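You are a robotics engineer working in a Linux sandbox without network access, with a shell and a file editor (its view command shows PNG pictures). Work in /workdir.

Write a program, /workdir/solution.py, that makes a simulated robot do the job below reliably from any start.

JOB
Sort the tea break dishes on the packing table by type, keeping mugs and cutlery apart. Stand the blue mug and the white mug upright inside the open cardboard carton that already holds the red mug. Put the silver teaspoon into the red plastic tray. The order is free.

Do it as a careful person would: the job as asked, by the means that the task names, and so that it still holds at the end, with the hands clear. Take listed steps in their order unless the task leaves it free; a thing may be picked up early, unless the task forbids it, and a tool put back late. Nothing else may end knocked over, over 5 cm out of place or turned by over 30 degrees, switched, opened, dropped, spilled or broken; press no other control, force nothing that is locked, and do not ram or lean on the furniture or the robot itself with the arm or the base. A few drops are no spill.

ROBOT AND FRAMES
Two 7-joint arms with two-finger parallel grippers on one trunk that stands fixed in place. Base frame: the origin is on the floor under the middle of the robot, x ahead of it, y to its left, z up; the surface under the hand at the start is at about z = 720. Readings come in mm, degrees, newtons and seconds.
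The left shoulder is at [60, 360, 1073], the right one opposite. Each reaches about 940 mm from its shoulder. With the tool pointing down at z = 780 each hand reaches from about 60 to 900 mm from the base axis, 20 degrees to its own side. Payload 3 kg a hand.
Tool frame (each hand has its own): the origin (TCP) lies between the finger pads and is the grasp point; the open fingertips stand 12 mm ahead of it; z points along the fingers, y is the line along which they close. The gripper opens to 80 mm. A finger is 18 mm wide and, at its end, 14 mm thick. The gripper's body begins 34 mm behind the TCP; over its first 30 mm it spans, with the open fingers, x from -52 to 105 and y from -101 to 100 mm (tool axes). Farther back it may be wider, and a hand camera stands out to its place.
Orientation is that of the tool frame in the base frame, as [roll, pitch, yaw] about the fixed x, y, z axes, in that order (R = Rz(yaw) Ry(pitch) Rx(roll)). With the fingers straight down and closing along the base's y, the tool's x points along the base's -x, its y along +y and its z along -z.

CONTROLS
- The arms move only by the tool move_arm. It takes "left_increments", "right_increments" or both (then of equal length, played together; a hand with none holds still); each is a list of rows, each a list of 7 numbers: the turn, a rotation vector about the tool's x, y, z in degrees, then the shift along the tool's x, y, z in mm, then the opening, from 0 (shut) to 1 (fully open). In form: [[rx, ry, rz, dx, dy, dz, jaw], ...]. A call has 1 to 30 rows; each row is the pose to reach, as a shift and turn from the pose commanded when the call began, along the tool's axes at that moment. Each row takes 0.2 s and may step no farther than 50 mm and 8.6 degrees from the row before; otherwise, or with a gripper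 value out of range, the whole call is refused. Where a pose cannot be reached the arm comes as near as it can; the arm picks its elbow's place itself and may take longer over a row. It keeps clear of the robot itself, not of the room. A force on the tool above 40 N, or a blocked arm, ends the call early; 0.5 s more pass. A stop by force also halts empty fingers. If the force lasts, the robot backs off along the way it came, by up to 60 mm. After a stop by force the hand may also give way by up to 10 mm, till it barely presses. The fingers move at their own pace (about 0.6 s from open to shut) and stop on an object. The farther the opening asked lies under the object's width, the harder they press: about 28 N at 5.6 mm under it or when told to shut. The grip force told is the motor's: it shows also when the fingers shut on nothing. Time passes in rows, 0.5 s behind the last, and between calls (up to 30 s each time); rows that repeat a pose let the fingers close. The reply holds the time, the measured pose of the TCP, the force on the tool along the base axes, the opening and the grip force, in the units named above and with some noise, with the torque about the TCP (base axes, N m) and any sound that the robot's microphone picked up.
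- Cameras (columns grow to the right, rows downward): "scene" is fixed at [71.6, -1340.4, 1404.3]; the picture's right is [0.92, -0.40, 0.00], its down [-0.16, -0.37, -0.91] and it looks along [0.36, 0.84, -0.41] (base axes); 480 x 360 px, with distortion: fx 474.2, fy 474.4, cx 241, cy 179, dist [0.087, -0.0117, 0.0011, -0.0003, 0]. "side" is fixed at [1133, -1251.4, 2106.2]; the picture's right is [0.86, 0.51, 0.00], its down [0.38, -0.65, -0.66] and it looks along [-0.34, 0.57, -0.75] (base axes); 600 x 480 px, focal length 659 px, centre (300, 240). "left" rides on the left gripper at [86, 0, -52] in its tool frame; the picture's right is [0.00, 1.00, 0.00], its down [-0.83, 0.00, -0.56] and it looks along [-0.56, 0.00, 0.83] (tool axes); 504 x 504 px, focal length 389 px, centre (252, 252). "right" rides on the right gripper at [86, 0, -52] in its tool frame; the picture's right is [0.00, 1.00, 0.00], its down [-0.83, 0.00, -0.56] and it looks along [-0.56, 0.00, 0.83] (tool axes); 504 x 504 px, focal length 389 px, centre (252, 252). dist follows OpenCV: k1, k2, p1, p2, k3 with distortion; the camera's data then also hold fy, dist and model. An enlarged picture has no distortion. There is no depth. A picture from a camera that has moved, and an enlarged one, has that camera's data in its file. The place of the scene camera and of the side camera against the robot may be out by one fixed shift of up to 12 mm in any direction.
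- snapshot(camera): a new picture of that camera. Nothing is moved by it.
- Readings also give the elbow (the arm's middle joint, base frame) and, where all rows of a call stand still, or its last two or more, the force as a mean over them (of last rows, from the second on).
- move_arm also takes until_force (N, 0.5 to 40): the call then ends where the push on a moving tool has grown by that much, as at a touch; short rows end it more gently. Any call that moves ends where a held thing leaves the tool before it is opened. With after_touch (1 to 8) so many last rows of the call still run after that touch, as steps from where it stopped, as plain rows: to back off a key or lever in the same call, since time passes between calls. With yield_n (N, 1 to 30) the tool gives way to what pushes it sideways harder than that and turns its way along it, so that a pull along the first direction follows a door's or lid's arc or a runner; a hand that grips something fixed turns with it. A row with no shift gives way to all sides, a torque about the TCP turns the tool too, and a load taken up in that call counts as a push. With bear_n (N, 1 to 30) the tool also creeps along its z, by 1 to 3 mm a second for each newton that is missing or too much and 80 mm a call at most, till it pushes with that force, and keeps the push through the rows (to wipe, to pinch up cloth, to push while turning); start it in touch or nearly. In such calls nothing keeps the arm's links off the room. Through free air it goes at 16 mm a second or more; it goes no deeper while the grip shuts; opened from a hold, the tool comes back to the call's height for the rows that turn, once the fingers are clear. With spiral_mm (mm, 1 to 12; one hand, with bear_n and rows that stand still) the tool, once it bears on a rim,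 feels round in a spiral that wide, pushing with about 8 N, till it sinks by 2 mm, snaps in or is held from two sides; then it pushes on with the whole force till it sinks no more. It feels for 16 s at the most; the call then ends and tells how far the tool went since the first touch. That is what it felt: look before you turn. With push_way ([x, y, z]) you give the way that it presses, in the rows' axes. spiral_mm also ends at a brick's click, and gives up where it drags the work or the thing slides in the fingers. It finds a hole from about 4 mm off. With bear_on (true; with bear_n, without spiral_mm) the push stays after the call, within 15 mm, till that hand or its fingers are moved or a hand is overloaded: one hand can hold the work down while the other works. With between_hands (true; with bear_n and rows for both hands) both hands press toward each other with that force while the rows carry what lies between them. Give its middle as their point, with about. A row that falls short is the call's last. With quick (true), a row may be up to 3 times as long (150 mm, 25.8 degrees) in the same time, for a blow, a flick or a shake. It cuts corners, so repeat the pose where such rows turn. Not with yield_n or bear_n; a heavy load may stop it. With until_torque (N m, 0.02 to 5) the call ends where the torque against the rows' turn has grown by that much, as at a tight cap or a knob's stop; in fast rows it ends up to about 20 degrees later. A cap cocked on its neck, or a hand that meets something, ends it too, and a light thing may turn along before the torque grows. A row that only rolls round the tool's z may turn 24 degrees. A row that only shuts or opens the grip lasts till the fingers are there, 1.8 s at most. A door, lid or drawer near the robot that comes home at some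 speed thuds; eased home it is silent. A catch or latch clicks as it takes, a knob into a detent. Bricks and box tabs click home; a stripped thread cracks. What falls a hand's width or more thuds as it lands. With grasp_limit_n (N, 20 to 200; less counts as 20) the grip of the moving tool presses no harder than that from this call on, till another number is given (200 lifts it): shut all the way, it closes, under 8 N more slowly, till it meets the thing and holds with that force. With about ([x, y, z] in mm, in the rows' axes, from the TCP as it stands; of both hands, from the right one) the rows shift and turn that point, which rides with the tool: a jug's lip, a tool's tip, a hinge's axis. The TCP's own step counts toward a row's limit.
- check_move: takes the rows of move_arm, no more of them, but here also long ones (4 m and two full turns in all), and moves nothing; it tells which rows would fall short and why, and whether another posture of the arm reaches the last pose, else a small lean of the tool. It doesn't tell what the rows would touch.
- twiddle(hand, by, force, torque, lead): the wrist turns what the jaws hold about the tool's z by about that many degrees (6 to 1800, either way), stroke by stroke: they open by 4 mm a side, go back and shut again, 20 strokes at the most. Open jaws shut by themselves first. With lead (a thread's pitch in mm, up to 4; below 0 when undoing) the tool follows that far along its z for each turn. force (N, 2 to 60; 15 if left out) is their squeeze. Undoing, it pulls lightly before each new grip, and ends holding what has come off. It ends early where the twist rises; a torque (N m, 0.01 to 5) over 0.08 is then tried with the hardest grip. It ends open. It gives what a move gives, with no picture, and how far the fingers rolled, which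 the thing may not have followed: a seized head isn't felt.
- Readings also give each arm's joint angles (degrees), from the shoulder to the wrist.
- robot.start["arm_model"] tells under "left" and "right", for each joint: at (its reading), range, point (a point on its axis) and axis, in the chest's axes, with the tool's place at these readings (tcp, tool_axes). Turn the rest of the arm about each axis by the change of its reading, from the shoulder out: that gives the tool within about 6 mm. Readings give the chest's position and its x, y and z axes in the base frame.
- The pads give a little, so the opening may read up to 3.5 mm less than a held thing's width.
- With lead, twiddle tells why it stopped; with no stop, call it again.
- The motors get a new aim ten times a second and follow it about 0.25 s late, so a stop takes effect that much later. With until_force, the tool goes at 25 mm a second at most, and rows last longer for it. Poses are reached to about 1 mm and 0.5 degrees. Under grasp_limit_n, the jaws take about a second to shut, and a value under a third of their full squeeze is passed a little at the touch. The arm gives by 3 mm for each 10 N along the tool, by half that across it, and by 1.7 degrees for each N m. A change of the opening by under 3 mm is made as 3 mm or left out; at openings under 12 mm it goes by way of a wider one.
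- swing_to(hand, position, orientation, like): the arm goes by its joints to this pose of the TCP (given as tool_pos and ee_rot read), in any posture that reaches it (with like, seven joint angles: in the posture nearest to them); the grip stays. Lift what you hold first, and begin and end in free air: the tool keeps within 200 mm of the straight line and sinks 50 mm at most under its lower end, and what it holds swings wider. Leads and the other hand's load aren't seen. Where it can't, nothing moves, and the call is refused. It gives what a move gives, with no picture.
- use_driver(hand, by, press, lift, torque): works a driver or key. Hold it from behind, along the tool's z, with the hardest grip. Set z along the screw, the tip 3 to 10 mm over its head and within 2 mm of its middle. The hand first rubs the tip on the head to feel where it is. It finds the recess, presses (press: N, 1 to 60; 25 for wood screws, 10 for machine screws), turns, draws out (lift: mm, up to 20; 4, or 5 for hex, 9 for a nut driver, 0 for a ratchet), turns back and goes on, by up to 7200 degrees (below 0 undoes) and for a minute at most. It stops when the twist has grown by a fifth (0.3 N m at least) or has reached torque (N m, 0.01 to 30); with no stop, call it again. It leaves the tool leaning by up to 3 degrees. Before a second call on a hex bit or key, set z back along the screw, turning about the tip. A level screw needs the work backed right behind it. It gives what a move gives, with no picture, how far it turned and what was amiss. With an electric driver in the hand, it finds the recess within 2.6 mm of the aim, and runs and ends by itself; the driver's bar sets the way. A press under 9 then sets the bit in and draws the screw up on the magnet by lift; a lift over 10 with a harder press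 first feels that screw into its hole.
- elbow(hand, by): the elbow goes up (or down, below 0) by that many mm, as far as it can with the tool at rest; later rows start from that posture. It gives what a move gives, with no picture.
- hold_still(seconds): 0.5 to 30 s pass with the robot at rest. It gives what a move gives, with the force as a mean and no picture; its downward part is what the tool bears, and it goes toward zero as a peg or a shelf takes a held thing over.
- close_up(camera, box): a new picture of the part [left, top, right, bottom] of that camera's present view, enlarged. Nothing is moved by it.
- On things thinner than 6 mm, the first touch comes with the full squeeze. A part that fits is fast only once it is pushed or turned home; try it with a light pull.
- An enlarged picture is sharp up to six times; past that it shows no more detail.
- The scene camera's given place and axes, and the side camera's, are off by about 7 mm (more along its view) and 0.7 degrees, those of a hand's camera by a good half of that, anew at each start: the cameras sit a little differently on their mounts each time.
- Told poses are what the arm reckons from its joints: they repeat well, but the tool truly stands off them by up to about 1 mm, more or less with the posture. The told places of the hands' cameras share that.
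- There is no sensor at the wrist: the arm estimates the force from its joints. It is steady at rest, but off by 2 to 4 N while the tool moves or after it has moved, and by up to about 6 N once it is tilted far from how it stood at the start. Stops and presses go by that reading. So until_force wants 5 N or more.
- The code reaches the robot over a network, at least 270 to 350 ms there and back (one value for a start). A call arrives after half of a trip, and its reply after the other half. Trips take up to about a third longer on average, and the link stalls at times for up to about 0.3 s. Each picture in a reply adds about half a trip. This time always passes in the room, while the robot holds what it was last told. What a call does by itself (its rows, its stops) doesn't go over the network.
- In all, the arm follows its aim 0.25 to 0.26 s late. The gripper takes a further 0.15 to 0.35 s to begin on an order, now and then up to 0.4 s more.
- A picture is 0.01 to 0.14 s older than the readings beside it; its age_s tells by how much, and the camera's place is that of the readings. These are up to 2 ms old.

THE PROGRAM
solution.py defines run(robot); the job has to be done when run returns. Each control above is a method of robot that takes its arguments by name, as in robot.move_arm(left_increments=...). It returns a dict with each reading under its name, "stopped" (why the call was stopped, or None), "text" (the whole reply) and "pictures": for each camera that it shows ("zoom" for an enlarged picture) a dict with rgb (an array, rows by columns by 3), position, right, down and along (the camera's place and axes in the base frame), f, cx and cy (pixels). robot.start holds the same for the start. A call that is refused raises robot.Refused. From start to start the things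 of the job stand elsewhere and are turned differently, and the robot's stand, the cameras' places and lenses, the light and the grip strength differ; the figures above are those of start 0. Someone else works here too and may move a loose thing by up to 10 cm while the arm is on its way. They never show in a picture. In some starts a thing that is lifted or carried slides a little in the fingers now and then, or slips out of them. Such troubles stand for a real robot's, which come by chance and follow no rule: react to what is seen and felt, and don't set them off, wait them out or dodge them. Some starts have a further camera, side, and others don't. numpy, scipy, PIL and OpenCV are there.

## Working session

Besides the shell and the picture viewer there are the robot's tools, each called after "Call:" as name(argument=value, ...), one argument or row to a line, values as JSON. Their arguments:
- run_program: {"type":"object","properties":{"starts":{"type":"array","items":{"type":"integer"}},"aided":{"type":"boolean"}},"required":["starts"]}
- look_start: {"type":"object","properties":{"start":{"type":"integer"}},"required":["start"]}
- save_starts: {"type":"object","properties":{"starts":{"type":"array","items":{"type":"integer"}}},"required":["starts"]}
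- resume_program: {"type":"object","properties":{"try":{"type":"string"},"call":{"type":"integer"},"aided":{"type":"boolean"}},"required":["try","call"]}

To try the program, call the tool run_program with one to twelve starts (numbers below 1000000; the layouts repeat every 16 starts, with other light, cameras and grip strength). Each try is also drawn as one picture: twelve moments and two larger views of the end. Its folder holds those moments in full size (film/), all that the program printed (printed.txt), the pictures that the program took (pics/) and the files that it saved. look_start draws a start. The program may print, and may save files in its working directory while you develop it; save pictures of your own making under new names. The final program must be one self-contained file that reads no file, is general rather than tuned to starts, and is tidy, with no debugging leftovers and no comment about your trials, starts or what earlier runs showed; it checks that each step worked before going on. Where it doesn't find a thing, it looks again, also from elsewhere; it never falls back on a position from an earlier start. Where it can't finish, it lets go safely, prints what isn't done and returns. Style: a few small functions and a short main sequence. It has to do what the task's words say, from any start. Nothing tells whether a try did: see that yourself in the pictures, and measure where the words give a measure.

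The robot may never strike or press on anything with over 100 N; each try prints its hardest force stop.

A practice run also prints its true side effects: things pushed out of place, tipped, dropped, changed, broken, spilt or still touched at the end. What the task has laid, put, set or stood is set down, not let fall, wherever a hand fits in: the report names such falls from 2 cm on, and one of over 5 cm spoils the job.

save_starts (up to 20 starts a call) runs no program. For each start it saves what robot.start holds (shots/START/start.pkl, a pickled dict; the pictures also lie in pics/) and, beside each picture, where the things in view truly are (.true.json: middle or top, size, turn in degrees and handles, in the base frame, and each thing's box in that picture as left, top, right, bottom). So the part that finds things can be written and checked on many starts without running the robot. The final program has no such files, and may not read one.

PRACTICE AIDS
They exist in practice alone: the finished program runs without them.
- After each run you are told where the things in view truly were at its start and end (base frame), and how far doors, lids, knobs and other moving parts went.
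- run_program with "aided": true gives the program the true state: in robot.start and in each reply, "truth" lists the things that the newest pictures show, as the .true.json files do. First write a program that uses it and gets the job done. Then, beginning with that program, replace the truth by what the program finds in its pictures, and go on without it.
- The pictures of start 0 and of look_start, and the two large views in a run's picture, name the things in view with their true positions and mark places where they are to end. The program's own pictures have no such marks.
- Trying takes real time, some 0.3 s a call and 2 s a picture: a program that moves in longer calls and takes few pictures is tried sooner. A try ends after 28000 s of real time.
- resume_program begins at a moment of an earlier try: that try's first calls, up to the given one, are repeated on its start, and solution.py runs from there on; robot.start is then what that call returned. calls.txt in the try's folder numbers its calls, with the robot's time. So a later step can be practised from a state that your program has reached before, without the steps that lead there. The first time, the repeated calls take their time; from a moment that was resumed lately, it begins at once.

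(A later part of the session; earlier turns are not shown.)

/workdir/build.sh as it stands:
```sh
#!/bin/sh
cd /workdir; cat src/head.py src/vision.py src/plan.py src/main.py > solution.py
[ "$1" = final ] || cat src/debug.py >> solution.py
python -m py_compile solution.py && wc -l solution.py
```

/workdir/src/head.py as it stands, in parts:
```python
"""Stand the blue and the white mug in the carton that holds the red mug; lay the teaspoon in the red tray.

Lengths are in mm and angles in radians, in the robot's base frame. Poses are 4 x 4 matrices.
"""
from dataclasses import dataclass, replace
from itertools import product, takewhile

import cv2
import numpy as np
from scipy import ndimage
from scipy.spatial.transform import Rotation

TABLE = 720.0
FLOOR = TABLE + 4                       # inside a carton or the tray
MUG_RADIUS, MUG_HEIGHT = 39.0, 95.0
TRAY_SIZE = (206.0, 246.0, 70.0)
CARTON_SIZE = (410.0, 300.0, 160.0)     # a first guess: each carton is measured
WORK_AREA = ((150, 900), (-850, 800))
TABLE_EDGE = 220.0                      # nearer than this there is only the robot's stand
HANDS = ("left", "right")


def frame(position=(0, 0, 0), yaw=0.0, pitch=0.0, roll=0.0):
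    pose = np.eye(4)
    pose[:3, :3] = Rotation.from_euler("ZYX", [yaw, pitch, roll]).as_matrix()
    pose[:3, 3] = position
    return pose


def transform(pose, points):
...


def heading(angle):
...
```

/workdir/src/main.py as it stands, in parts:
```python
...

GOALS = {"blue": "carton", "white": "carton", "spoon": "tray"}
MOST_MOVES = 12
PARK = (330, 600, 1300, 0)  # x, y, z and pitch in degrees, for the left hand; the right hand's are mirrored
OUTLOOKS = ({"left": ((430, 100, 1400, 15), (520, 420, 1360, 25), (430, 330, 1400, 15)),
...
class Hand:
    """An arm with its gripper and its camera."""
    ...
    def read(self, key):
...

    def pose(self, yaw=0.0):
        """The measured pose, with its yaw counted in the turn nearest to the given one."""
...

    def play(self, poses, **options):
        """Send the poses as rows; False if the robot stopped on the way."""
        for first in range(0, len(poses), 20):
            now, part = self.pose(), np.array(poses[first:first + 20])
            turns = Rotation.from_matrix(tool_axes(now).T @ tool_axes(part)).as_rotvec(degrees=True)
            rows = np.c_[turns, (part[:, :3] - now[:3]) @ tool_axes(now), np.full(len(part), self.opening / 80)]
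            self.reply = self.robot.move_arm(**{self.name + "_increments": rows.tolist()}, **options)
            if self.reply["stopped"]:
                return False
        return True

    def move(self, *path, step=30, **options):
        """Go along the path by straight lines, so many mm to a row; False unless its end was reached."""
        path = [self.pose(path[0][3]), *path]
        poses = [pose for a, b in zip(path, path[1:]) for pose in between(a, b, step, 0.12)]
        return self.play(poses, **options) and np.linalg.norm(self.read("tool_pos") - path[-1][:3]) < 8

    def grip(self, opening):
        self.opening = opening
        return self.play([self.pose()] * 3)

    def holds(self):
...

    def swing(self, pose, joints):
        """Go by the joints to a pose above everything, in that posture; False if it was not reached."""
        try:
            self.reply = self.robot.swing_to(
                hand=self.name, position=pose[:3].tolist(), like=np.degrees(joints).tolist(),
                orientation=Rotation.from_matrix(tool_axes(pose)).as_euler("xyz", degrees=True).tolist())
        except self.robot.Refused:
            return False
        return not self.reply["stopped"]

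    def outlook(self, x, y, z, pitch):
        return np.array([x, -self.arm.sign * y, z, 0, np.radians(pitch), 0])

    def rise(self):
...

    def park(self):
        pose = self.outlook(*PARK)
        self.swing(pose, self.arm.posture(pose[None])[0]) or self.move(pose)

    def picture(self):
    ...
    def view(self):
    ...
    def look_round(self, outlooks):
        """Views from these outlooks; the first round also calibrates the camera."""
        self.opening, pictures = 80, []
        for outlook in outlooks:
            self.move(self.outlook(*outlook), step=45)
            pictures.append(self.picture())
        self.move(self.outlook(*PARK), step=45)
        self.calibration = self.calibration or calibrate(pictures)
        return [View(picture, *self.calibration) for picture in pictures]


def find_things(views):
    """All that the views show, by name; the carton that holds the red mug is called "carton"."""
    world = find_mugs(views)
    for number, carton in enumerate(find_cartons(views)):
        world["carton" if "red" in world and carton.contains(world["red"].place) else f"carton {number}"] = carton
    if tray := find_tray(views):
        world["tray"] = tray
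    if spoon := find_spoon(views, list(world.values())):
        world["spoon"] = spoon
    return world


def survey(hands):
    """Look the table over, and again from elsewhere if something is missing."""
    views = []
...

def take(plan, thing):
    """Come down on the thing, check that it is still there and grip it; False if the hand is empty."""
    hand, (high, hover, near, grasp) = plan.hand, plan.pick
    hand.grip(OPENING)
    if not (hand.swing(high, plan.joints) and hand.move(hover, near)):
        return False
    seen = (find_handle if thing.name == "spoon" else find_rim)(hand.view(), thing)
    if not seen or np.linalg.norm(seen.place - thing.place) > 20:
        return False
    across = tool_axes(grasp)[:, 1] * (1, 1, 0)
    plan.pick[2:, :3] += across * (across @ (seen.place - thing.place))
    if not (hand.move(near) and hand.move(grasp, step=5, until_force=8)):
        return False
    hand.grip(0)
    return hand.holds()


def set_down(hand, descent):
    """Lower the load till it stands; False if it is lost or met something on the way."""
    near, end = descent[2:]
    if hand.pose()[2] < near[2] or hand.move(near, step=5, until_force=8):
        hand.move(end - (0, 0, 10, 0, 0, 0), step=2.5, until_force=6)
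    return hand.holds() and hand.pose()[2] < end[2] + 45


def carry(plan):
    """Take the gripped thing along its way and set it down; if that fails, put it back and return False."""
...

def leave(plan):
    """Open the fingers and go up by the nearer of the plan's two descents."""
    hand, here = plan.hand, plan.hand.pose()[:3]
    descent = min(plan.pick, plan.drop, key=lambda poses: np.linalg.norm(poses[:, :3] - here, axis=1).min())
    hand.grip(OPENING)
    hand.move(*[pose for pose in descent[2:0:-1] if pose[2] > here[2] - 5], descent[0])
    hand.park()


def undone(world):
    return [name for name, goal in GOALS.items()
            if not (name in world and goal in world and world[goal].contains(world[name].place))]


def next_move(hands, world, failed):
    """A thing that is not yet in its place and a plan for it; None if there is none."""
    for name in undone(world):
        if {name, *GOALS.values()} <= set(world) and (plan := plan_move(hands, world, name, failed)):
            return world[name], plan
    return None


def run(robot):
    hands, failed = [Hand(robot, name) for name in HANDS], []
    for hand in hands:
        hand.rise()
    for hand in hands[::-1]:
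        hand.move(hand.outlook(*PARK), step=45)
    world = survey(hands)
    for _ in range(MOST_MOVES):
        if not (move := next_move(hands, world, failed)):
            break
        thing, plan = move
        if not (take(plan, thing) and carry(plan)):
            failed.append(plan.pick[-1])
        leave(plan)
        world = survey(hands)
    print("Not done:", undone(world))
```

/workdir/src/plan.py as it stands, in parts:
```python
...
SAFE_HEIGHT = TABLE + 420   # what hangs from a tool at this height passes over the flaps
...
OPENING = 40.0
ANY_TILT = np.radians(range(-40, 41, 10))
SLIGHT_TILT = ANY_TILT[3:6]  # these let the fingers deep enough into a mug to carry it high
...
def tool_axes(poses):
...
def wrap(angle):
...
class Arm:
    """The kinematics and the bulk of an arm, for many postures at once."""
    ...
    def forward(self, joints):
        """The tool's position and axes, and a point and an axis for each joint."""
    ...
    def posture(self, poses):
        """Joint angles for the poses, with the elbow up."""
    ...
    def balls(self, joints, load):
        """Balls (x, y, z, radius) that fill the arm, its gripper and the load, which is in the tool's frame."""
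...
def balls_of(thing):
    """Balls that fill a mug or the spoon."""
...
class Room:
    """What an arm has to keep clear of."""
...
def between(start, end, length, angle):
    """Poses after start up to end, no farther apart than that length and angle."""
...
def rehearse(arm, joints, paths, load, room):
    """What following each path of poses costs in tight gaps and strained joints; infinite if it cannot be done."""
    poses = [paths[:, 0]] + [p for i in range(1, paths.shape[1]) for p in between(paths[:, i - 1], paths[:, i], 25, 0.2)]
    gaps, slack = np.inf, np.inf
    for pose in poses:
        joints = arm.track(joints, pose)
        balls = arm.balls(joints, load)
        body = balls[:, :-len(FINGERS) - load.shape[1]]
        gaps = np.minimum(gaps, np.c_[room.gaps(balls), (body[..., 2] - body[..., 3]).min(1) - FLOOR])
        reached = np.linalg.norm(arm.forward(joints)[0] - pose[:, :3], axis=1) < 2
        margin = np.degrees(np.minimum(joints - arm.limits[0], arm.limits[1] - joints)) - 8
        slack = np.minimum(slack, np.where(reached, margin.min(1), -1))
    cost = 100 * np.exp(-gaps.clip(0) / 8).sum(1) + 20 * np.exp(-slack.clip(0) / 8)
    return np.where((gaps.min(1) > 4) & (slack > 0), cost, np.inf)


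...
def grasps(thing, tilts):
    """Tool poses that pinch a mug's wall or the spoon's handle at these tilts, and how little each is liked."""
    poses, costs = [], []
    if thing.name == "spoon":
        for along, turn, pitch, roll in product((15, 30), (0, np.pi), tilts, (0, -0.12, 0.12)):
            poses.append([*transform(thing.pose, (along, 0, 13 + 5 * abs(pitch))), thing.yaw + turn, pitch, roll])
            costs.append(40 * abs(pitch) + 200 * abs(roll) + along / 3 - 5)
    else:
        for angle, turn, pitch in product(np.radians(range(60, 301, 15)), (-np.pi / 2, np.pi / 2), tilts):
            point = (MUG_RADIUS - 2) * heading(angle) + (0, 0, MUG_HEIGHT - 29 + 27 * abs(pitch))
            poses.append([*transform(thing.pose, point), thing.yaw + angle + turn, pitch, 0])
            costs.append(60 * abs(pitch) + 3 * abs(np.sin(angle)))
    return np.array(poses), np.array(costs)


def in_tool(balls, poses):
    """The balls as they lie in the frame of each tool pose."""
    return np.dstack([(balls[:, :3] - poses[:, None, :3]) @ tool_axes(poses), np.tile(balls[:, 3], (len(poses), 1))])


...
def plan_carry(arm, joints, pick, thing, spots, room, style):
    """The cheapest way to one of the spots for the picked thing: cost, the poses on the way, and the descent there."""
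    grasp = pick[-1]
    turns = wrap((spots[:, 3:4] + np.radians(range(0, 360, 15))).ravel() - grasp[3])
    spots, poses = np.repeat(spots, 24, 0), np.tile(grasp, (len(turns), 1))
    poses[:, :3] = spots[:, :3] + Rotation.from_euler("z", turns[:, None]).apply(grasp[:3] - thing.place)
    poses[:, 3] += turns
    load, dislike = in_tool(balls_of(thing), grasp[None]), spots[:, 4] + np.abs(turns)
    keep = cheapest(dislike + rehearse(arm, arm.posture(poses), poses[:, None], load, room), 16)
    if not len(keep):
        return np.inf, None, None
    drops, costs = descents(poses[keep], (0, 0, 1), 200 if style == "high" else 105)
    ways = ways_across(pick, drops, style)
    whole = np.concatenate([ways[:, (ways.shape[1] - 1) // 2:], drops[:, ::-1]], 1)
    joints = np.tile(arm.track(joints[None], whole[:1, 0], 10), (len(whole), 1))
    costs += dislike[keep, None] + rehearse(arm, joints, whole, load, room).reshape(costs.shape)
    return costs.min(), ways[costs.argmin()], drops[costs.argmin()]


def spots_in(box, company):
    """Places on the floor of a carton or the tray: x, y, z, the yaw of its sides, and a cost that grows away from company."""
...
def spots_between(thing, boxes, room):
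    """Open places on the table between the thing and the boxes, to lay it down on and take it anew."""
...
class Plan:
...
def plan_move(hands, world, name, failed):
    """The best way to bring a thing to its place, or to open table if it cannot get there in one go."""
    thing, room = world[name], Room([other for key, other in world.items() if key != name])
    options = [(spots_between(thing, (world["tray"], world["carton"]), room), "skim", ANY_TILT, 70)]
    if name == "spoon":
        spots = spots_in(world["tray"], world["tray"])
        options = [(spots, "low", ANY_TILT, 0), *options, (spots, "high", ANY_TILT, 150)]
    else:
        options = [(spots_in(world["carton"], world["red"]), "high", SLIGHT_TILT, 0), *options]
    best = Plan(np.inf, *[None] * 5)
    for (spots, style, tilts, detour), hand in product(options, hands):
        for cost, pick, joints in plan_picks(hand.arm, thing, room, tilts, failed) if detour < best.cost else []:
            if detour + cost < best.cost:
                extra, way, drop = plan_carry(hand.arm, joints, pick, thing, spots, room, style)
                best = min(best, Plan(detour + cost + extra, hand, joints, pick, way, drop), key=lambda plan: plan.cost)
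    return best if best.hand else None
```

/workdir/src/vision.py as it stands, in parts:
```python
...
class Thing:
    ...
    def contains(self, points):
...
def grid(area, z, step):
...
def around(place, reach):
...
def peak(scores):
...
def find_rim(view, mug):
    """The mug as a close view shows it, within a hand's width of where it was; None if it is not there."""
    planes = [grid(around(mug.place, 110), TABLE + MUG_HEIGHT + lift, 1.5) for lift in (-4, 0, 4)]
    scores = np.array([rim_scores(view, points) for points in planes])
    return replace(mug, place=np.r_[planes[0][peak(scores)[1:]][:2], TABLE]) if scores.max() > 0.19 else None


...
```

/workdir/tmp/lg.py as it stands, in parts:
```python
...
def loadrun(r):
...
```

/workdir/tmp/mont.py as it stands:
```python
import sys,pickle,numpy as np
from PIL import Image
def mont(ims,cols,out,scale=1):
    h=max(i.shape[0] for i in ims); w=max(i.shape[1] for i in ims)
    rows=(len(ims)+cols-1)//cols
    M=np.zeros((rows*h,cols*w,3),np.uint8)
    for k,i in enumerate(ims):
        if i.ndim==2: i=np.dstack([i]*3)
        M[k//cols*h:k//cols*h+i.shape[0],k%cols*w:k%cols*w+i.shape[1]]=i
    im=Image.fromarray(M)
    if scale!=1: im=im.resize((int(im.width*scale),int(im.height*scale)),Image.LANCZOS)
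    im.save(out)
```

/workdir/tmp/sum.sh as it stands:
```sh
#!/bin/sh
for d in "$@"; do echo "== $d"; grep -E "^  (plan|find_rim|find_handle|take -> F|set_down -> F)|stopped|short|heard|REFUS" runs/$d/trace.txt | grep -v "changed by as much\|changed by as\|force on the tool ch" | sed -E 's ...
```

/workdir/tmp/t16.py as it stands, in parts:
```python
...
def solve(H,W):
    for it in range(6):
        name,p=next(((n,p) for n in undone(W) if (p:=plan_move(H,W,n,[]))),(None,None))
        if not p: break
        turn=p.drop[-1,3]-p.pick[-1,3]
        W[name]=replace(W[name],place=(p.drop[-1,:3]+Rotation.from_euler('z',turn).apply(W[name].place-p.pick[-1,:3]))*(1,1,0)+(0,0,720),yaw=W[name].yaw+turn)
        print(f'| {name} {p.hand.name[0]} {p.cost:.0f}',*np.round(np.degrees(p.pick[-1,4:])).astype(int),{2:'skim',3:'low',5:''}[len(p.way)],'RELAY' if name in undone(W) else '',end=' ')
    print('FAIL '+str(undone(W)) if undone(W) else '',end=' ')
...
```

```bash
cd /workdir; python tmp/slides.py 011; tmp/sum.sh 011_start4 011_start9 011_start5 | cut -c1-150; tail -22 runs/011_start4/trace.txt | cut -c1-230
```

```text
011_start12: [mug p0 w5.9->5.7 F41 dz 10] [mug p0 w5.1->4.4 F41 dz 11] [spoon p20 w5.5->5.5 F41 dz -0] 
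011_start13: [mug p0 w5.8->5.6 F25 dz 1] [mug p40 w5.9->5.8 F24 dz 1] [mug p0 w5.2->5.0 F25 dz 1] [spoon p20 w5.8->5.9 F24 dz -0] 
011_start14: [mug p0 w5.9->5.9 F34 dz 2] [mug p-30 w5.7->5.3 F34 dz 14] [mug p0 w5.9->5.9 F34 dz 1] [spoon p10 w6.1->0.0 F27 LOST z842] [spoon p0 w6.1->6.1 F34 dz -1] 
011_start4: [mug p0 w6.0->6.0 F32 dz 2] [mug p0 w6.0->6.0 F32 dz 1] [mug p0 w6.0->6.0 F32 dz 0] [spoon p-20 w6.0->0.0 F25 LOST z791] 
011_start5: [mug p0 w4.8->4.8 F27 dz 2] [mug p0 w6.0->6.0 F27 dz 3] [spoon p10 w6.0->0.0 F21 LOST z753] [spoon p10 w6.0->6.0 F28 dz 0] [spoon p20 w6.0->0.0 F21 LOST z792] [spoon p-10 w6.0->6.0 F27 dz 0] 
011_start9: [mug p0 w6.0->6.0 F42 dz 0] [mug p0 w5.3->4.4 F42 dz 3] [spoon p-20 w5.5->0.0 F10 LOST z790] 
== 011_start4
  plan_move -> left cost 11 way 5 pick [306, -109, 786, 270, 0, 0] place [532, 406, 790, 382, 0, 0]
  find_rim -> blue[346, -111]@0
  plan_move -> right cost 77 way 2 pick [520, 19, 786, 426, 0, 0] place [486, -135, 786, 435, 0, 0]
  find_rim -> white[487, 37]@-159
  plan_move -> left cost 42 way 5 pick [483, -104, 786, 306, 0, 0] place [482, 368, 790, 397, 0, 0]
  find_rim -> white[452, -122]@-144
  plan_move -> right cost 106 way 3 pick [300, 140, 735, 90, -20, 0] place [542, -451, 739, 79, -20, 0]
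  find_handle -> spoon[300, 125]@90
120 move_ r 298.9 [299.9, 119.5, 791.0] w 0.0 25.2 stopped in row 3 (right hand): the held thing left the tool; the commanded 
  plan_move -> right cost 138 way 3 pick [300, 158, 734, 270, 10, 7] place [548, -485, 738, 169, 10, 7]
  find_handle -> spoon[301, 128]@90
  take -> False
146 swing_to REFUSED it found no way there; nothing moved
147 move_ r 366.4 [274.1, -228.7, 1225.6] w 39.9 0.0  right hand out of reach, approached as far as the arm can: row 15 (row 15: joint 2, 7 at its end
148 move_arm REFUSED row 1 steps farther than a row can; nothing moved
== 011_start9
  plan_move -> left cost 9 way 5 pick [402, -48, 786, 378, 0, 0] place [583, 442, 790, 382, 0, 0]
  find_rim -> blue[392, -8]@108
  plan_move -> left cost 52 way 5 pick [568, 23, 786, 216, 0, 0] place [551, 395, 790, 292, 0, 0]
  find_rim -> white[547, 57]@-114
  plan_move -> right cost 95 way 3 pick [351, 176, 735, 90, -20, 0] place [551, -440, 739, 102, -20, 0]
  find_handle -> spoon[350, 161]@90
  plan_move -> right cost 111 way 3 pick [353, 185, 734, 264, 10, 7] place [569, -452, 738, 192, 10, 7]
  find_handle -> spoon[347, 170]@84
  take -> False
  plan_move -> right cost 154 way 3 pick [353, 185, 736, 264, 30, 7] place [548, -488, 740, 117, 30, 7]
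  find_handle -> spoon[346, 171]@84
  take -> False
  plan_move -> right cost 173 way 3 pick [353, 185, 734, 264, -10, 7] place [550, -436, 738, 102, -10, 7]
  find_handle -> spoon[346, 171]@84
  take -> False
  plan_move -> right cost 133 way 3 pick [354, 203, 735, 84, -20, 7] place [548, -425, 739, 102, -20, 7]
  find_handle -> spoon[349, 173]@84
  take -> False
  plan_move -> left cost 196 way 2 pick [353, 188, 736, 264, 40, -7] place [443, -46, 736, 270, 40, -7]
  find_handle -> spoon[350, 173]@84
  take -> False
  plan_move -> right cost 207 way 3 pick [350, 185, 734, 264, 10, 7] place [569, -451, 738, 192, 10, 7]
227 swing_to REFUSED it found no way there; nothing moved
  take -> False
  plan_move -> right cost 233 way 3 pick [354, 203, 735, 84, -20, 7] place [548, -425, 739, 102, -20, 7]
  find_handle -> spoon[349, 173]@84
  take -> False
  plan_move -> right cost 156 way 3 pick [351, 197, 734, 84, -10, -7] place [538, -441, 738, 192, -10, -7]
  find_handle -> spoon[347, 167]@84
  take -> False
  plan_move -> right cost 256 way 3 pick [351, 200, 736, 264, 30, 7] place [568, -481, 740, 117, 30, 7]
293 swing_to REFUSED it found no way there; nothing moved
  take -> False
== 011_start5
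  plan_move -> right cost 45 way 5 pick [436, -71, 791, 426, -10, 0] place [535, 231, 795, 397, -10, 0]
  find_rim -> blue[457, -124]@96
  take -> False
  plan_move -> right cost 26 way 5 pick [420, -101, 786, 60, 0, 0] place [519, 216, 790, 37, 0, 0]
  find_rim -> blue[456, -123]@90
  plan_move -> left cost 32 way 5 pick [531, -207, 786, 345, 0, 0] place [516, 305, 790, 277, 0, 0]
  find_rim -> white[523, -240]@135
  plan_move -> left cost 97 way 2 pick [306, -133, 734, 276, 10, 0] place [357, -221, 734, 270, 10, 0]
108 swing_to REFUSED it found no way there; nothing moved
  take -> False
111 move_ l 267.8 [309.6, -95.3, 1153.4] w 39.8 0.1  left hand out of reach, approached as far as the arm can: row 5 (row 5: the arm would meet the ot
  plan_move -> left cost 115 way 2 pick [305, -118, 736, 276, 30, 0] place [373, -191, 736, 360, 30, 0]
128 swing_to REFUSED it found no way there; nothing moved
  take -> False
131 move_ l 313.8 [313.7, -77.4, 1159.6] w 39.8 0.1  left hand out of reach, approached as far as the arm can: row 4 (row 4: the arm would meet the ot
  plan_move -> left cost 117 way 2 pick [306, -133, 734, 456, -10, 0] place [379, -213, 734, 495, -10, 0]
148 swing_to REFUSED it found no way there; nothing moved
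  take -> False
151 move_ l 361.9 [311.8, -26.7, 1167.0] w 39.8 0.0  left hand out of reach, approached as far as the arm can: row 2 (row 2: the arm would meet the ot
  plan_move -> right cost 129 way 2 pick [305, -118, 734, 456, 10, 0] place [345, -199, 734, 390, 10, 0]
  find_handle -> spoon[309, -102]@-84
175 move_ r 420.9 [323.7, -157.5, 753.4] w 0.0 21.4 stopped in row 5 (right hand): the held thing left the tool; the commanded 
  plan_move -> left cost 96 way 2 pick [309, -157, 734, 264, 10, 0] place [341, -203, 734, 270, 10, 0]
194 swing_to REFUSED it found no way there; nothing moved
  take -> False
197 move_ l 476.0 [307.0, -168.8, 1142.3] w 39.8 0.0  left hand out of reach, approached as far as the arm can: row 7 (row 7: the arm would meet the o
  plan_move -> right cost 120 way 2 pick [310, -142, 734, 444, 10, 0] place [350, -214, 734, 390, 10, 0]
  find_handle -> spoon[316, -127]@-96
  plan_move -> right cost 53 way 3 pick [350, -212, 735, 390, 20, 0] place [341, -469, 739, 329, 20, 0]
  find_handle -> spoon[363, -205]@-150
247 move_ r 593.4 [367.3, -201.7, 791.9] w 0.0 20.8 stopped in row 3 (right hand): the held thing left the tool; the commanded 
  plan_move -> right cost 82 way 3 pick [347, -206, 734, 210, -10, 0] place [365, -466, 738, 44, -10, 0]
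  find_handle -> spoon[362, -202]@-150
132 snap right
133 move_ r 325.9 [529.7, -330.8, 1330.4] w 80.1 0.0 F [0.8, 0.8, -1.3] 
134 snap right
135 move_ r 328.2 [430.3, -399.6, 1398.8] w 80.1 0.1 F [0.2, 0.8, -1.7] 
136 snap right
137 move_ r 330.8 [328.9, -599.6, 1303.0] w 80.1 0.0 F [0.0, 0.5, -1.5] 
  find_spoon -> spoon[300, 128]@90 (3s)
  find_things -> blue[518, 439]@114 red[588, 554]@-90 white[502, 340]@-54 carton[518, 440]@82 carton[947, -242]@85 tray[539, -466]@34 spoon[300, 128]@90 (5s)
  plan_move -> right cost 138 way 3 pick [300, 158, 734, 270, 10, 7] hov [213, 182, 841, 270, 10, 7] place [548, -485, 738, 169, 10, 7] (3s)
138 move_ r 341.0 [328.7, -599.9, 1302.6] w 39.9 0.1 F [0.0, -0.1, -1.5] 
139 swing r 346.0 [213.5, 181.1, 1139.9] w 39.9 0.1 F [-0.6, 0.4, -1.5] 
140 move_ r 350.4 [292.5, 147.2, 793.1] w 39.9 0.0 F [0.9, 0.5, -1.1] 
141 snap right
  find_handle -> spoon[301, 128]@90 (0s)
142 move_ r 352.2 [294.1, 147.7, 793.0] w 39.9 0.1 F [1.0, 0.2, -1.3] 
143 move_ r 355.9 [299.9, 158.2, 737.3] w 39.9 0.1 F [-0.3, 0.3, -0.8] stopped in row 13 (right hand): the force on the tool changed by as much as
  take -> False (35s)
144 move_ r 357.4 [300.4, 156.8, 737.1] w 39.9 0.0 F [-0.2, 0.6, -1.1] 
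145 move_ r 361.4 [212.7, 182.4, 1140.1] w 39.9 0.0 F [0.3, 0.4, -2.1] 
146 swing_to REFUSED it found no way there; nothing moved
147 move_ r 366.4 [274.1, -228.7, 1225.6] w 39.9 0.0 F [0.3, 1.0, -1.7]  right hand out of reach, approached as far as the arm can: row 15 (row 15: joint 2, 7 at its end (1 is at the shoulder); short by 24.0 mm and 3.0 degr
148 move_arm REFUSED row 1 steps farther than a row can; nothing moved
```

```bash
cd /workdir; cat > tmp/t21.py <<'EOF'
from lg import *
for r,ns in (('011_start5',(107,111,131,151,197)),('011_start4',(139,145,147)),('011_start9',(226,230,292,296))):
    st,L,P,cal=loadrun(r); last=dict(st)
    for n,name,k,rep in L:
        last.update({a:b for a,b in rep.items() if a.startswith(('left_','right_'))})
        if n in ns:
            print(r,n,name,[l[:260] for l in rep['text'].split('\n') if 'reach' in l])
            for h in HANDS: print('   ',h,last[h+'_tool_pos'],last[h+'_joint angles'],last[h+'_elbow'])
print(st['arm_model']['left'])
EOF
python tmp/t21.py; grep -E "plan_move" runs/011_start5/trace.txt runs/011_start9/trace.txt | cut -c1-150 | sed -n '4,7p;15,22p'
```

```text
011_start5 107 move_arm []
    left [329.6, 598.0, 1301.2] [-72.9, -35.8, 20.2, 115.9, 11.8, 97.9, -54.6] [51.0, 235.0, 1375.0]
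    right [330.0, -599.7, 1301.3] [-87.7, -39.4, 28.6, 115.1, 17.6, 100.3, -61.6] [94.0, -214.1, 1362.9]
011_start5 111 move_arm ['left hand out of reach, approached as far as the arm can: row 5 (row 5: the arm would meet the other arm; short by 28.0 mm and 3.0 degrees)']
    left [309.6, -95.3, 1153.4] [9.6, -3.2, 51.3, 107.1, 0.0, 83.6, -17.1] [83.0, 290.7, 1390.9]
    right [329.8, -599.8, 1301.2] [-87.7, -39.4, 28.5, 115.1, 17.6, 100.3, -61.6] [94.0, -214.1, 1362.9]
011_start5 131 move_arm ['left hand out of reach, approached as far as the arm can: row 4 (row 4: the arm would meet the other arm; short by 10.0 mm and 1.0 degrees)']
    left [313.7, -77.4, 1159.6] [0.2, 19.0, 72.1, 92.9, -17.9, 107.6, 0.7] [187.0, 281.0, 1362.9]
    right [330.9, -598.8, 1299.4] [-96.3, -42.5, 32.9, 114.7, 21.7, 102.4, -66.3] [122.1, -202.9, 1352.9]
011_start5 151 move_arm ['left hand out of reach, approached as far as the arm can: row 2 (row 2: the arm would meet the other arm; short by 10.0 mm and 1.0 degrees)']
    left [311.8, -26.7, 1167.0] [-14.6, -33.8, 59.4, 117.9, 21.4, 85.6, 116.1] [-58.0, 256.0, 1358.8]
    right [331.6, -598.8, 1301.2] [-104.5, -46.7, 36.0, 114.2, 25.9, 104.5, -71.0] [152.9, -193.9, 1337.8]
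011_start5 197 move_arm ['left hand out of reach, approached as far as the arm can: row 7 (row 7: the arm would meet the other arm; short by 7.0 mm and 1.0 degrees)']
    left [307.0, -168.8, 1142.3] [12.2, 18.9, 63.4, 93.3, -20.5, 87.9, -16.6] [179.1, 258.8, 1359.9]
    right [330.4, -600.7, 1302.0] [-77.8, -36.6, 23.1, 115.5, 13.4, 98.3, -56.8] [64.9, -229.0, 1371.9]
011_start4 139 swing_to []
    left [330.2, 600.2, 1299.6] [-133.6, 62.3, 139.9, 111.9, -39.6, 116.9, 4.6] [-73.9, 578.0, 1276.1]
    right [213.5, 181.1, 1139.9] [50.0, -6.7, 24.3, 118.7, -1.3, 55.8, -194.6] [58.1, -308.9, 1396.1]
011_start4 145 move_arm []
    left [330.3, 600.1, 1299.6] [-133.5, 62.3, 139.9, 111.9, -39.6, 116.9, 4.6] [-73.9, 578.0, 1276.1]
    right [212.7, 182.4, 1140.1] [49.7, -6.5, 24.8, 118.3, -1.6, 56.2, -194.0] [59.1, -308.0, 1394.9]
011_start4 147 move_arm ['right hand out of reach, approached as far as the arm can: row 15 (row 15: joint 2, 7 at its end (1 is at the shoulder); short by 24.0 mm and 3.0 degrees)']
    left [330.3, 600.1, 1299.7] [-133.5, 62.3, 139.9, 111.9, -39.6, 116.9, 4.6] [-73.9, 578.0, 1276.1]
    right [274.1, -228.7, 1225.6] [137.6, -98.7, -26.7, 134.3, -42.2, 132.1, -208.8] [324.2, -551.0, 1097.9]
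011_start9 226 move_arm []
    left [330.7, 599.2, 1300.4] [-72.8, -35.4, 20.4, 115.7, 11.4, 98.0, -54.8] [51.9, 237.0, 1375.1]
    right [329.3, -600.1, 1300.3] [-87.4, -39.5, 28.3, 115.5, 17.7, 99.9, -61.6] [93.0, -213.0, 1363.0]
011_start9 230 move_arm []
    left [330.7, 599.2, 1300.4] [-72.8, -35.4, 20.4, 115.7, 11.4, 98.0, -54.8] [51.9, 237.0, 1375.1]
    right [568.2, -450.8, 1139.0] [-109.4, -77.9, 61.2, 121.1, 70.6, 97.2, 112.5] [228.0, -100.1, 1178.0]
011_start9 292 move_arm []
    left [329.0, 599.0, 1300.5] [-98.6, -44.1, 33.5, 115.0, 23.0, 102.7, -67.7] [130.0, 198.0, 1348.0]
    right [329.0, -598.8, 1301.0] [-77.5, -36.8, 22.9, 115.8, 13.3, 98.5, -56.8] [62.9, -228.0, 1372.0]
011_start9 296 move_arm []
    left [329.0, 599.3, 1300.5] [-98.5, -44.1, 33.5, 115.0, 22.9, 102.6, -67.7] [130.0, 198.0, 1348.0]
    right [568.0, -481.3, 1140.7] [-55.2, -18.2, 45.7, 127.7, -18.8, 54.1, -115.2] [83.0, -290.1, 1391.1]
{'at': [1.68, -18.12, 4.73, 149.9, 1.83, 48.16, 4.84], 'range': [[-164.0, 164.0], [-99.0, 99.0], [-164.0, 164.0], [6.0, 174.0], [-164.0, 164.0], [-33.0, 179.0], [-209.0, 119.0]], 'point': [[60.0, 360.0, 0.0], [60.0, 360.0, 0.0], [-38.2, 362.9, 300.3], [39.7, 353.8, 325.9], [379.3, 322.1, 131.3], [379.3, 322.1, 131.3], [467.1, 314.6, 24.3]], 'axis': [[0.0, 0.0, -1.0], [0.0294, 0.9996, 0.0], [0.3109, -0.0091, -0.9504], [0.1076, 0.9939, 0.0256], [-0.7425, 0.0632, 0.6668], [0.0864, 0.9963, 0.0018], [-0.0005, -0.0018, 1.0]], 'slides': [False, False, False, False, False, False, False], 'tcp': [467.1, 314.8, -75.7], 'tool_axes': [[-1.0, 0.002, -0.0005], [0.002, 1.0, 0.0018], [0.0005, 0.0018, -1.0]]}
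runs/011_start5/trace.txt:  plan_move -> left cost 97 way 2 pick [306, -133, 734, 276, 10, 0] hov [308, -152, 842, 276, 10, 0] place [357, -221, 734, 
runs/011_start5/trace.txt:  plan_move -> left cost 115 way 2 pick [305, -118, 736, 276, 30, 0] hov [310, -173, 831, 276, 30, 0] place [373, -191, 736,
runs/011_start5/trace.txt:  plan_move -> left cost 117 way 2 pick [306, -133, 734, 456, -10, 0] hov [308, -152, 842, 456, -10, 0] place [379, -213, 73
runs/011_start5/trace.txt:  plan_move -> right cost 129 way 2 pick [305, -118, 734, 456, 10, 0] hov [323, -134, 842, 456, 10, 0] place [345, -199, 734
runs/011_start9/trace.txt:  plan_move -> right cost 111 way 3 pick [353, 185, 734, 264, 10, 7] hov [264, 210, 841, 264, 10, 7] place [569, -452, 738, 
runs/011_start9/trace.txt:  plan_move -> right cost 154 way 3 pick [353, 185, 736, 264, 30, 7] hov [260, 174, 830, 264, 30, 7] place [548, -488, 740, 
runs/011_start9/trace.txt:  plan_move -> right cost 173 way 3 pick [353, 185, 734, 264, -10, 7] hov [268, 163, 841, 264, -10, 7] place [550, -436, 738
runs/011_start9/trace.txt:  plan_move -> right cost 133 way 3 pick [354, 203, 735, 84, -20, 7] hov [343, 130, 837, 84, -20, 7] place [548, -425, 739, 
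runs/011_start9/trace.txt:  plan_move -> left cost 196 way 2 pick [353, 188, 736, 264, 40, -7] hov [338, 82, 820, 264, 40, -7] place [443, -46, 736, 2
runs/011_start9/trace.txt:  plan_move -> right cost 207 way 3 pick [350, 185, 734, 264, 10, 7] hov [261, 210, 841, 264, 10, 7] place [569, -451, 738, 
runs/011_start9/trace.txt:  plan_move -> right cost 233 way 3 pick [354, 203, 735, 84, -20, 7] hov [343, 130, 837, 84, -20, 7] place [548, -425, 739, 
runs/011_start9/trace.txt:  plan_move -> right cost 156 way 3 pick [351, 197, 734, 84, -10, -7] hov [262, 137, 841, 84, -10, -7] place [538, -441, 738
```

```bash
cd /workdir; cat > tmp/t22.py <<'EOF'
from lg import *
st,L,P,cal=loadrun('011_start5'); last=dict(st)
A={h:Arm(st,h) for h in HANDS}
for n,name,k,rep in L:
    last.update({a:b for a,b in rep.items() if a.startswith(('left_','right_'))})
    if n in (111,131,151,197):
        B={h:A[h].balls(np.radians([last[h+'_joint angles']]),np.zeros((1,1,4)))[0] for h in HANDS}
        d=np.linalg.norm(B['left'][:,None,:3]-B['right'][None,:,:3],axis=2)-B['left'][:,None,3]-B['right'][None,:,3]
        i,j=np.unravel_index(d.argmin(),d.shape); print(n,d.min().round(),i,B['left'][i].round(),j,B['right'][j].round())
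for p in [(330,600,1300),(400,760,1300),(300,850,1300),(200,900,1300),(450,800,1250)]:
  for yaw in (0,0.8):
    q=A['left'].posture(np.array([[*p,yaw,0,0]],float)); f=A['left'].forward(q)
    print(p,yaw,np.degrees(q).round(),f[2][0,3].round(),f[0].round())
EOF
python tmp/t22.py
```

```text
111 3.0 2 [ 203.  -91. 1367.   52.] 12 [ 141. -192. 1347.   65.]
131 -2.0 2 [ 240. -111. 1385.   52.] 12 [ 171. -187. 1333.   65.]
151 10.0 2 [ 187.  -69. 1367.   52.] 12 [ 202. -184. 1315.   65.]
197 -2.0 2 [ 205. -136. 1356.   52.] 12 [ 110. -201. 1359.   65.]
(330, 600, 1300) 0 [[-65. -34.  16. 116.   9.  97. -51.]] [  33.  249. 1379.] [[ 330.  600. 1300.]]
(330, 600, 1300) 0.8 [[-65. -34.  16. 116.   9.  97.  -5.]] [  33.  249. 1379.] [[ 330.  600. 1300.]]
(400, 760, 1300) 0 [[-72.  -4.  21.  89.   2.  95. -51.]] [ 105.  402. 1394.] [[ 400.  760. 1300.]]
(400, 760, 1300) 0.8 [[-72.  -4.  21.  89.   2.  95.  -5.]] [ 105.  402. 1394.] [[ 400.  760. 1300.]]
(300, 850, 1300) 0 [[-85.   0.  22.  84.  -0.  95. -64.]] [  96.  435. 1389.] [[ 300.  850. 1300.]]
(300, 850, 1300) 0.8 [[-85.   0.  22.  84.  -0.  95. -18.]] [  96.  435. 1389.] [[ 300.  850. 1300.]]
(200, 900, 1300) 0 [[-96.   3.  22.  81.  -1.  96. -75.]] [  80.  454. 1385.] [[ 200.  900. 1300.]]
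(200, 900, 1300) 0.8 [[-96.   3.  22.  81.  -1.  96. -29.]] [  80.  455. 1385.] [[ 200.  900. 1300.]]
(450, 800, 1250) 0 [[-68.   6.  22.  85.  -2.  89. -47.]] [ 129.  453. 1378.] [[ 450.  800. 1250.]]
(450, 800, 1250) 0.8 [[-68.   6.  22.  85.  -2.  89.  -1.]] [ 129.  453. 1378.] [[ 450.  800. 1250.]]
```

View /workdir/runs/011_start5/film.png

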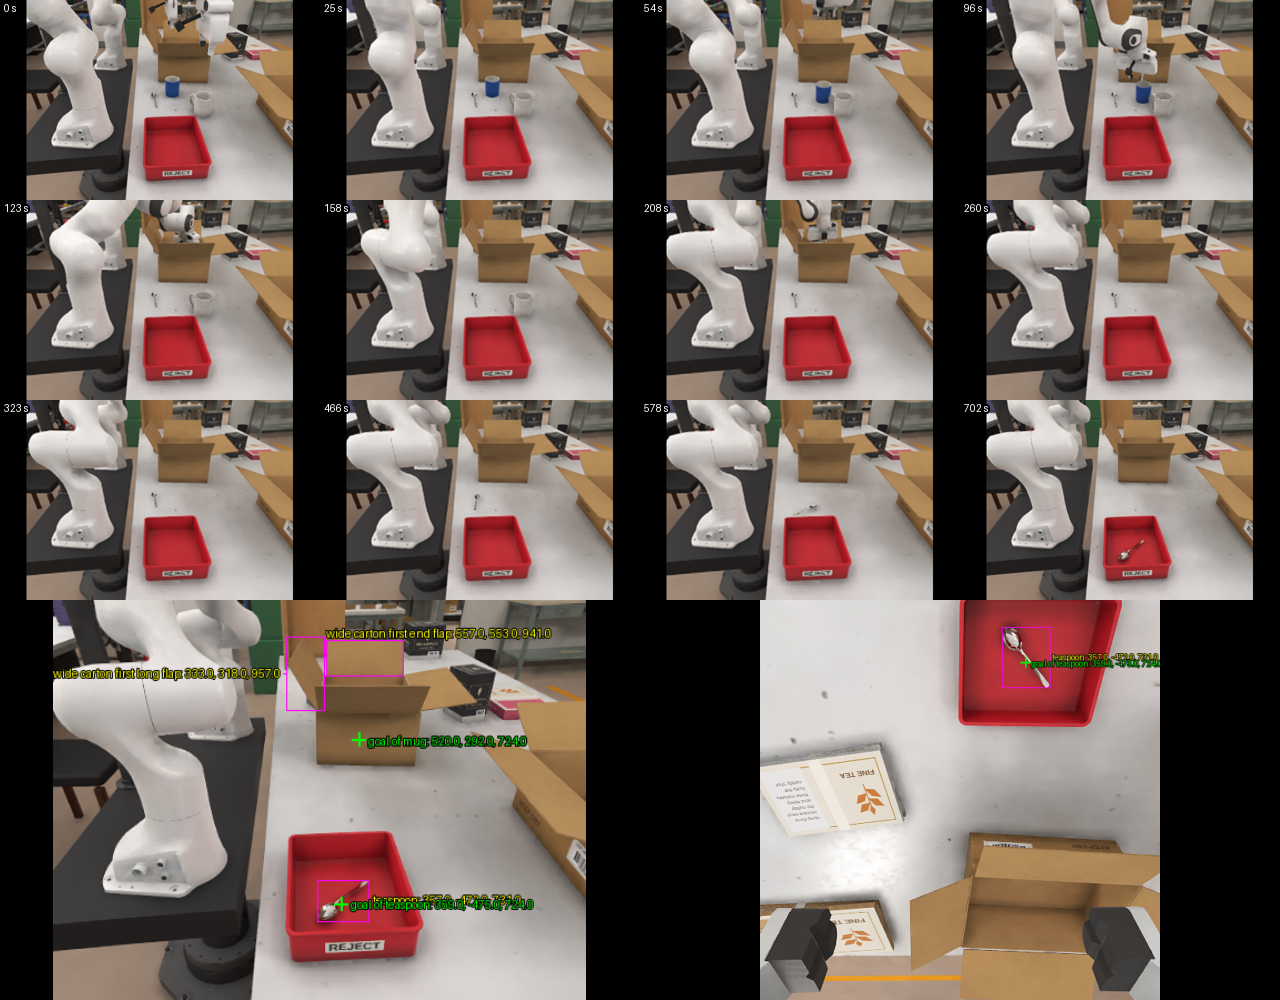

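```bash
cd /workdir; python - <<'EOF'
s=open('src/plan.py').read()
s=s.replace('''        gaps = np.minimum(gaps, np.c_[room.gaps(balls), (body[..., 2] - body[..., 3]).min(1) - FLOOR])
''','''        to_table = body[..., 2] - body[..., 3] - FLOOR
        to_other_arm = np.linalg.norm(body[..., :2] - (80, arm.sign * 380), axis=2) - body[..., 3] - 120
        gaps = np.minimum(gaps, np.c_[room.gaps(balls), to_table.min(1), to_other_arm.min(1)])
''')
s=s.replace('''        for along, turn, pitch, roll in product((15, 30), (0, np.pi), tilts, (0, -0.12, 0.12)):
            poses.append([*transform(thing.pose, (along, 0, 13 + 5 * abs(pitch))), thing.yaw + turn, pitch, roll])
            costs.append(40 * abs(pitch) + 200 * abs(roll) + along / 3 - 5)
''','''        for along, turn, pitch, askew in product((0, 15, 30, 45), (0, np.pi), tilts, (0, -0.35, 0.35, -0.7, 0.7)):
            poses.append([*transform(thing.pose, (along, 0, 13 + 5 * abs(pitch))), thing.yaw + turn + askew, pitch, 0])
            costs.append(40 * abs(pitch) + 150 * abs(askew) + (along - 20) ** 2 / 25)
''')
s=s.replace('''def in_tool(balls, poses):''','''def pinched(thing, grasp):
    """The thing once the fingers have shut on it, which turns the spoon into line with them."""
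    if thing.name != "spoon":
        return thing
    turn = wrap(2 * (grasp[3] - thing.yaw)) / 2
    return replace(thing, place=transform(frame(grasp[:3], turn), thing.place - grasp[:3]), yaw=thing.yaw + turn)


def in_tool(balls, poses):''')
s=s.replace('''    grasp = pick[-1]
    turns =''','''    grasp, thing = pick[-1], pinched(thing, pick[-1])
    turns =''')
a=s.index("    thing, room = world[name], Room(")
b=s.index("    best = Plan(np.inf")
s=s[:a]+'''    thing, box, room = world[name], world[GOALS[name]], Room([other for key, other in world.items() if key != name])
    boxes = [world[key] for key in ("tray", "carton") if key in world]
    relay = (spots_between(thing, boxes, room), "skim", ANY_TILT, 70)
    if box.contains(thing.place):
        options = [(spots_in(box, thing), "skim", ANY_TILT, 0)]
    elif name == "spoon":
        options = [(spots_in(box, box), "low", ANY_TILT, 0), relay, (spots_in(box, box), "high", ANY_TILT, 150)]
    else:
        options = [(spots_in(box, world["red"]), "high", SLIGHT_TILT, 0), relay]
'''+s[b:]
open('src/plan.py','w').write(s)

s=open('src/head.py').read()
s=s.replace('HANDS = ("left", "right")\n','HANDS = ("left", "right")\nGOALS = {"blue": "carton", "white": "carton", "spoon": "tray"}\n')
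open('src/head.py','w').write(s)

s=open('src/vision.py').read()
s=s.replace('''    planes = [grid(around(mug.place, 110), TABLE + MUG_HEIGHT + lift, 1.5) for lift in (-4, 0, 4)]''','''    planes = [grid(around(mug.place, 110), mug.place[2] + MUG_HEIGHT + lift, 1.5) for lift in (-4, 0, 4)]''')
s=s.replace('''place=np.r_[planes[0][peak(scores)[1:]][:2], TABLE])''','''place=planes[1][peak(scores)[1:]] - (0, 0, MUG_HEIGHT))''')
open('src/vision.py','w').write(s)

s=open('src/main.py').read()
s=s.replace('GOALS = {"blue": "carton", "white": "carton", "spoon": "tray"}\n','')
s=s.replace("PARK = (330, 600, 1300, 0)","PARK = (400, 760, 1300, 0)")
a=s.index("    def play(self"); b=s.index("    def grip(self")
s=s[:a]+'''    def play(self, poses, **options):
        """Send the poses as the rows of one call; False unless the last one was reached."""
        now, poses = self.pose(), np.array(poses)
        turns = Rotation.from_matrix(tool_axes(now).T @ tool_axes(poses)).as_rotvec(degrees=True)
        rows = np.c_[turns, (poses[:, :3] - now[:3]) @ tool_axes(now), np.full(len(poses), self.opening / 80)]
        try:
            self.reply = self.robot.move_arm(**{self.name + "_increments": rows.tolist()}, **options)
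        except self.robot.Refused:
            return False
        return not self.reply["stopped"] and self.distance(poses[-1]) < 8

    def distance(self, pose):
        return np.linalg.norm(self.read("tool_pos") - pose[:3])

    def move(self, *path, step=30, **options):
        """Go along the path by straight lines, so many mm to a row; False unless its end was reached."""
        path = [self.pose(path[0][3]), *path]
        poses = [pose for a, b in zip(path, path[1:]) for pose in between(a, b, step, 0.12)]
        return all(self.play(poses[first:first + 20], **options) for first in range(0, len(poses), 20))

'''+s[b:]
a=s.index("    def swing(self"); b=s.index("    def outlook(self")
s=s[:a]+'''    def swing(self, joints, halvings=2):
        """Go by the joints to a posture above everything, in stages if need be; False if it was not reached."""
        (position,), turn, _, _ = self.arm.forward(joints[None])
        try:
            self.reply = self.robot.swing_to(
                hand=self.name, position=[*position[:2], max(position[2], SAFE_HEIGHT)], like=np.degrees(joints).tolist(),
                orientation=Rotation.from_matrix(turn[0]).as_euler("xyz", degrees=True).tolist())
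        except self.robot.Refused:
            middle = (np.radians(self.read("joint angles")) + joints) / 2
            return halvings > 0 and self.swing(middle, halvings - 1) and self.swing(joints, halvings - 1)
        return not self.reply["stopped"]

'''+s[b:]
s=s.replace('''        pose = self.outlook(*PARK)
        self.swing(pose, self.arm.posture(pose[None])[0]) or self.move(pose)
''','''        """Get out of the way of the other arm."""
        self.swing(self.arm.posture(self.outlook(*PARK)[None])[0])
''')
s=s.replace('''        self.move(self.outlook(*PARK), step=45)
        self.calibration''','''        self.park()
        self.calibration''')
s=s.replace('''        world["spoon"] = spoon
    return world
''','''        world["spoon"] = spoon
    for thing, box in product(world.values(), repeat=2):
        if box.size and not thing.size and box.contains(thing.place):
            thing.place[2] = FLOOR
    return world
''')
a=s.index("def take"); b=s.index("def set_down")
s=s[:a]+'''def take(plan, thing):
    """Come down on the thing, check that it is still there and grip it; False if the hand is empty."""
    hand, (high, hover, near, grasp) = plan.hand, plan.pick
    hand.grip(OPENING)
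    if not (hand.swing(plan.joints) and hand.move(high, hover, near)):
        return False
    seen = (find_handle if thing.name == "spoon" else find_rim)(hand.view(), thing)
    if not seen or np.linalg.norm(seen.place - thing.place) > 20:
        return False
    plan.pick[2:, :3] += seen.place - thing.place
    if hand.move(near):
        hand.move(grasp, step=4, until_force=8)
    if hand.distance(grasp) < 6:
        hand.grip(0)
    return hand.holds()


'''+s[b:]
a=s.index("def leave")
s=s[:a]+'''def leave(plan):
    """Open the fingers, go up by the nearer of the plan's two descents and park."""
    hand, height = plan.hand, plan.hand.pose()[2]
    descent = min(plan.pick, plan.drop, key=lambda poses: min(map(hand.distance, poses)))
    hand.grip(OPENING)
    if height < SAFE_HEIGHT - 20:
        hand.move(*[pose for pose in descent[2::-1] if pose[2] > height - 5])
    hand.park()


def undone(world):
    return [name for name, goal in GOALS.items()
            if not (name in world and goal in world and world[goal].contains(world[name].place))]


def next_move(hands, world, names, failed):
    """The first of these things for which there is a plan, and that plan; None if there is none."""
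    for name in names:
        if name in world and GOALS[name] in world and (plan := plan_move(hands, world, name, failed)):
            return world[name], plan
    return None


def run(robot):
    hands, failed, slipped = [Hand(robot, name) for name in HANDS], [], {}
    for hand in hands:
        hand.rise()
    for hand in hands[::-1]:
        hand.park()
    world = survey(hands)
    for _ in range(MOST_MOVES):
        names = [name for name in GOALS if name in undone(world) or slipped.get(name)]
        if not (move := next_move(hands, world, names, failed)):
            break
        thing, plan = move
        if gripped := take(plan, thing):
            arrived = carry(plan)
            slipped[thing.name] = not plan.hand.holds()
        if not (gripped and (arrived or slipped[thing.name])):
            failed.append(plan.pick[-1])
        leave(plan)
        world = survey(hands)
    print("Not done:", undone(world))
'''
open('src/main.py','w').write(s)
s=open('tmp/t16.py').read()
s=s.replace("turn=p.drop","W[name]=pinched(W[name],p.pick[-1]); turn=p.drop")
open('tmp/t16.py','w').write(s)
EOF
export OMP_NUM_THREADS=1 OPENBLAS_NUM_THREADS=1; (python tmp/t16.py 0 1 2 3 4 5 6 7 > tmp/o0.txt 2>&1 &  python tmp/t16.py 8 9 10 11 12 13 14 15 > tmp/o1.txt 2>&1; wait); cat tmp/o0.txt tmp/o1.txt; ./build.sh
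```

```text
0 | blue l 11 0 0   | white l 52 0 0   | spoon r 135 -20 0 low   12
1 | blue l 14 0 0   | white l 57 0 0   | spoon r 109 -20 0 low   12
2 | blue l 10 0 0   | white r 109 10 0   | spoon r 52 10 0 low   11
3 | blue l 15 0 0   | white r 152 40 0 skim RELAY | white r 70 0 0   | spoon r 52 0 0 low   14
4 | blue l 12 0 0   | white r 78 0 0 skim RELAY | white l 38 0 0   | spoon r 108 -20 0 low   16
5 | blue r 47 -10 0   | white l 47 0 0   | spoon l 95 10 0 skim RELAY | spoon r 58 20 0 low   15
6 | blue l 12 0 0   | white l 43 0 0   | spoon r 98 -20 0 low   11
7 | blue l 13 0 0   | white r 34 0 0   | spoon r 134 10 0 low   11
8 | blue l 27 10 0   | white l 52 0 0   | spoon r 119 -20 0 low   11
9 | blue l 9 0 0   | white l 39 10 0   | spoon r 97 -20 0 low   11
10 | blue l 33 0 0   | white r 89 -10 0   | spoon r 137 -10 0 skim RELAY | spoon r 55 10 0 low   14
11 | blue l 19 0 0   | white r 123 -40 0 skim RELAY | white l 62 0 0   | spoon r 62 0 0 low   15
12 | blue l 14 0 0   | white r 73 0 0   | spoon r 149 10 0 low   10
13 | blue l 37 0 0   | white r 152 40 0 skim RELAY | white r 66 0 0   | spoon r 67 20 0 low   8
14 | blue l 12 0 0   | white r 137 -30 0 skim RELAY | white l 53 0 0   | spoon r 46 10 0 low   14
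15 | blue l 13 0 0   | white r 107 10 0 skim RELAY | white l 51 0 0   | spoon r 80 20 0 low   14
866 solution.py
```

```bash
cd /workdir; cat > tmp/mc.py <<'EOF'
from t16 import *
def free(W,n,t):
    if t.place[0]<275 or any(W[k].contains(t.place) for k in('carton','other')): return False
    b=balls_of(t); b=b[b[:,2]<900]
    return Room([o for k,o in W.items() if k!=n]).gaps(b[None]).min()>3
mode=sys.argv[1]
for seed in range(int(sys.argv[2]),int(sys.argv[3])):
    rng=np.random.default_rng(seed); s=seed%16; H,W=world(s)
    n=mode if mode in W else 'spoon'
    done={'blue':[], 'white':['blue'],'spoon':['blue','white']}[n]
    for i,k in enumerate(done): W[k]=replace(W[k],place=W['carton'].place+(-10-20*i,10-110*i,4))
    if mode=='drop':
        p=plan_move(H,W,'spoon',[]); t0=pinched(W['spoon'],p.pick[-1])
    for _ in range(200):
        if mode=='drop':
            u=rng.uniform(); pose=p.way[-2]+(p.way[-1]-p.way[-2])*u; turn=pose[3]-p.pick[-1,3]
            place=(pose[:3]+Rotation.from_euler('z',turn).apply(t0.place-p.pick[-1,:3])+rng.normal(0,12,3))*(1,1,0)+(0,0,720)
            t=replace(t0,place=place,yaw=t0.yaw+turn+rng.normal(0,0.3))
            if W['tray'].contains(place): continue
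        else:
            t=replace(W[n],place=W[n].place+rng.uniform(50,100)*heading(rng.uniform(0,7)),yaw=W[n].yaw+rng.normal(0,0.3))
            if W['tray'].contains(t.place): continue
        if free(W,n,t): break
    else: continue
    W[n]=t; print(seed,s,n,t.place[:2].round(),round(np.degrees(t.yaw)),end=' ')
    solve(H,W); print(flush=True)
EOF
export OMP_NUM_THREADS=1 OPENBLAS_NUM_THREADS=1; nohup sh -c 'python tmp/mc.py drop 0 48 > tmp/mc_drop.txt 2>&1; python tmp/mc.py spoon 0 48 > tmp/mc_spoon.txt 2>&1; python tmp/mc.py white 0 48 > tmp/mc_white.txt 2>&1; python tmp/mc.py blue 0 32 > tmp/mc_blue.txt 2>&1' >/dev/null 2>&1 &
```

```text
(no output)
```

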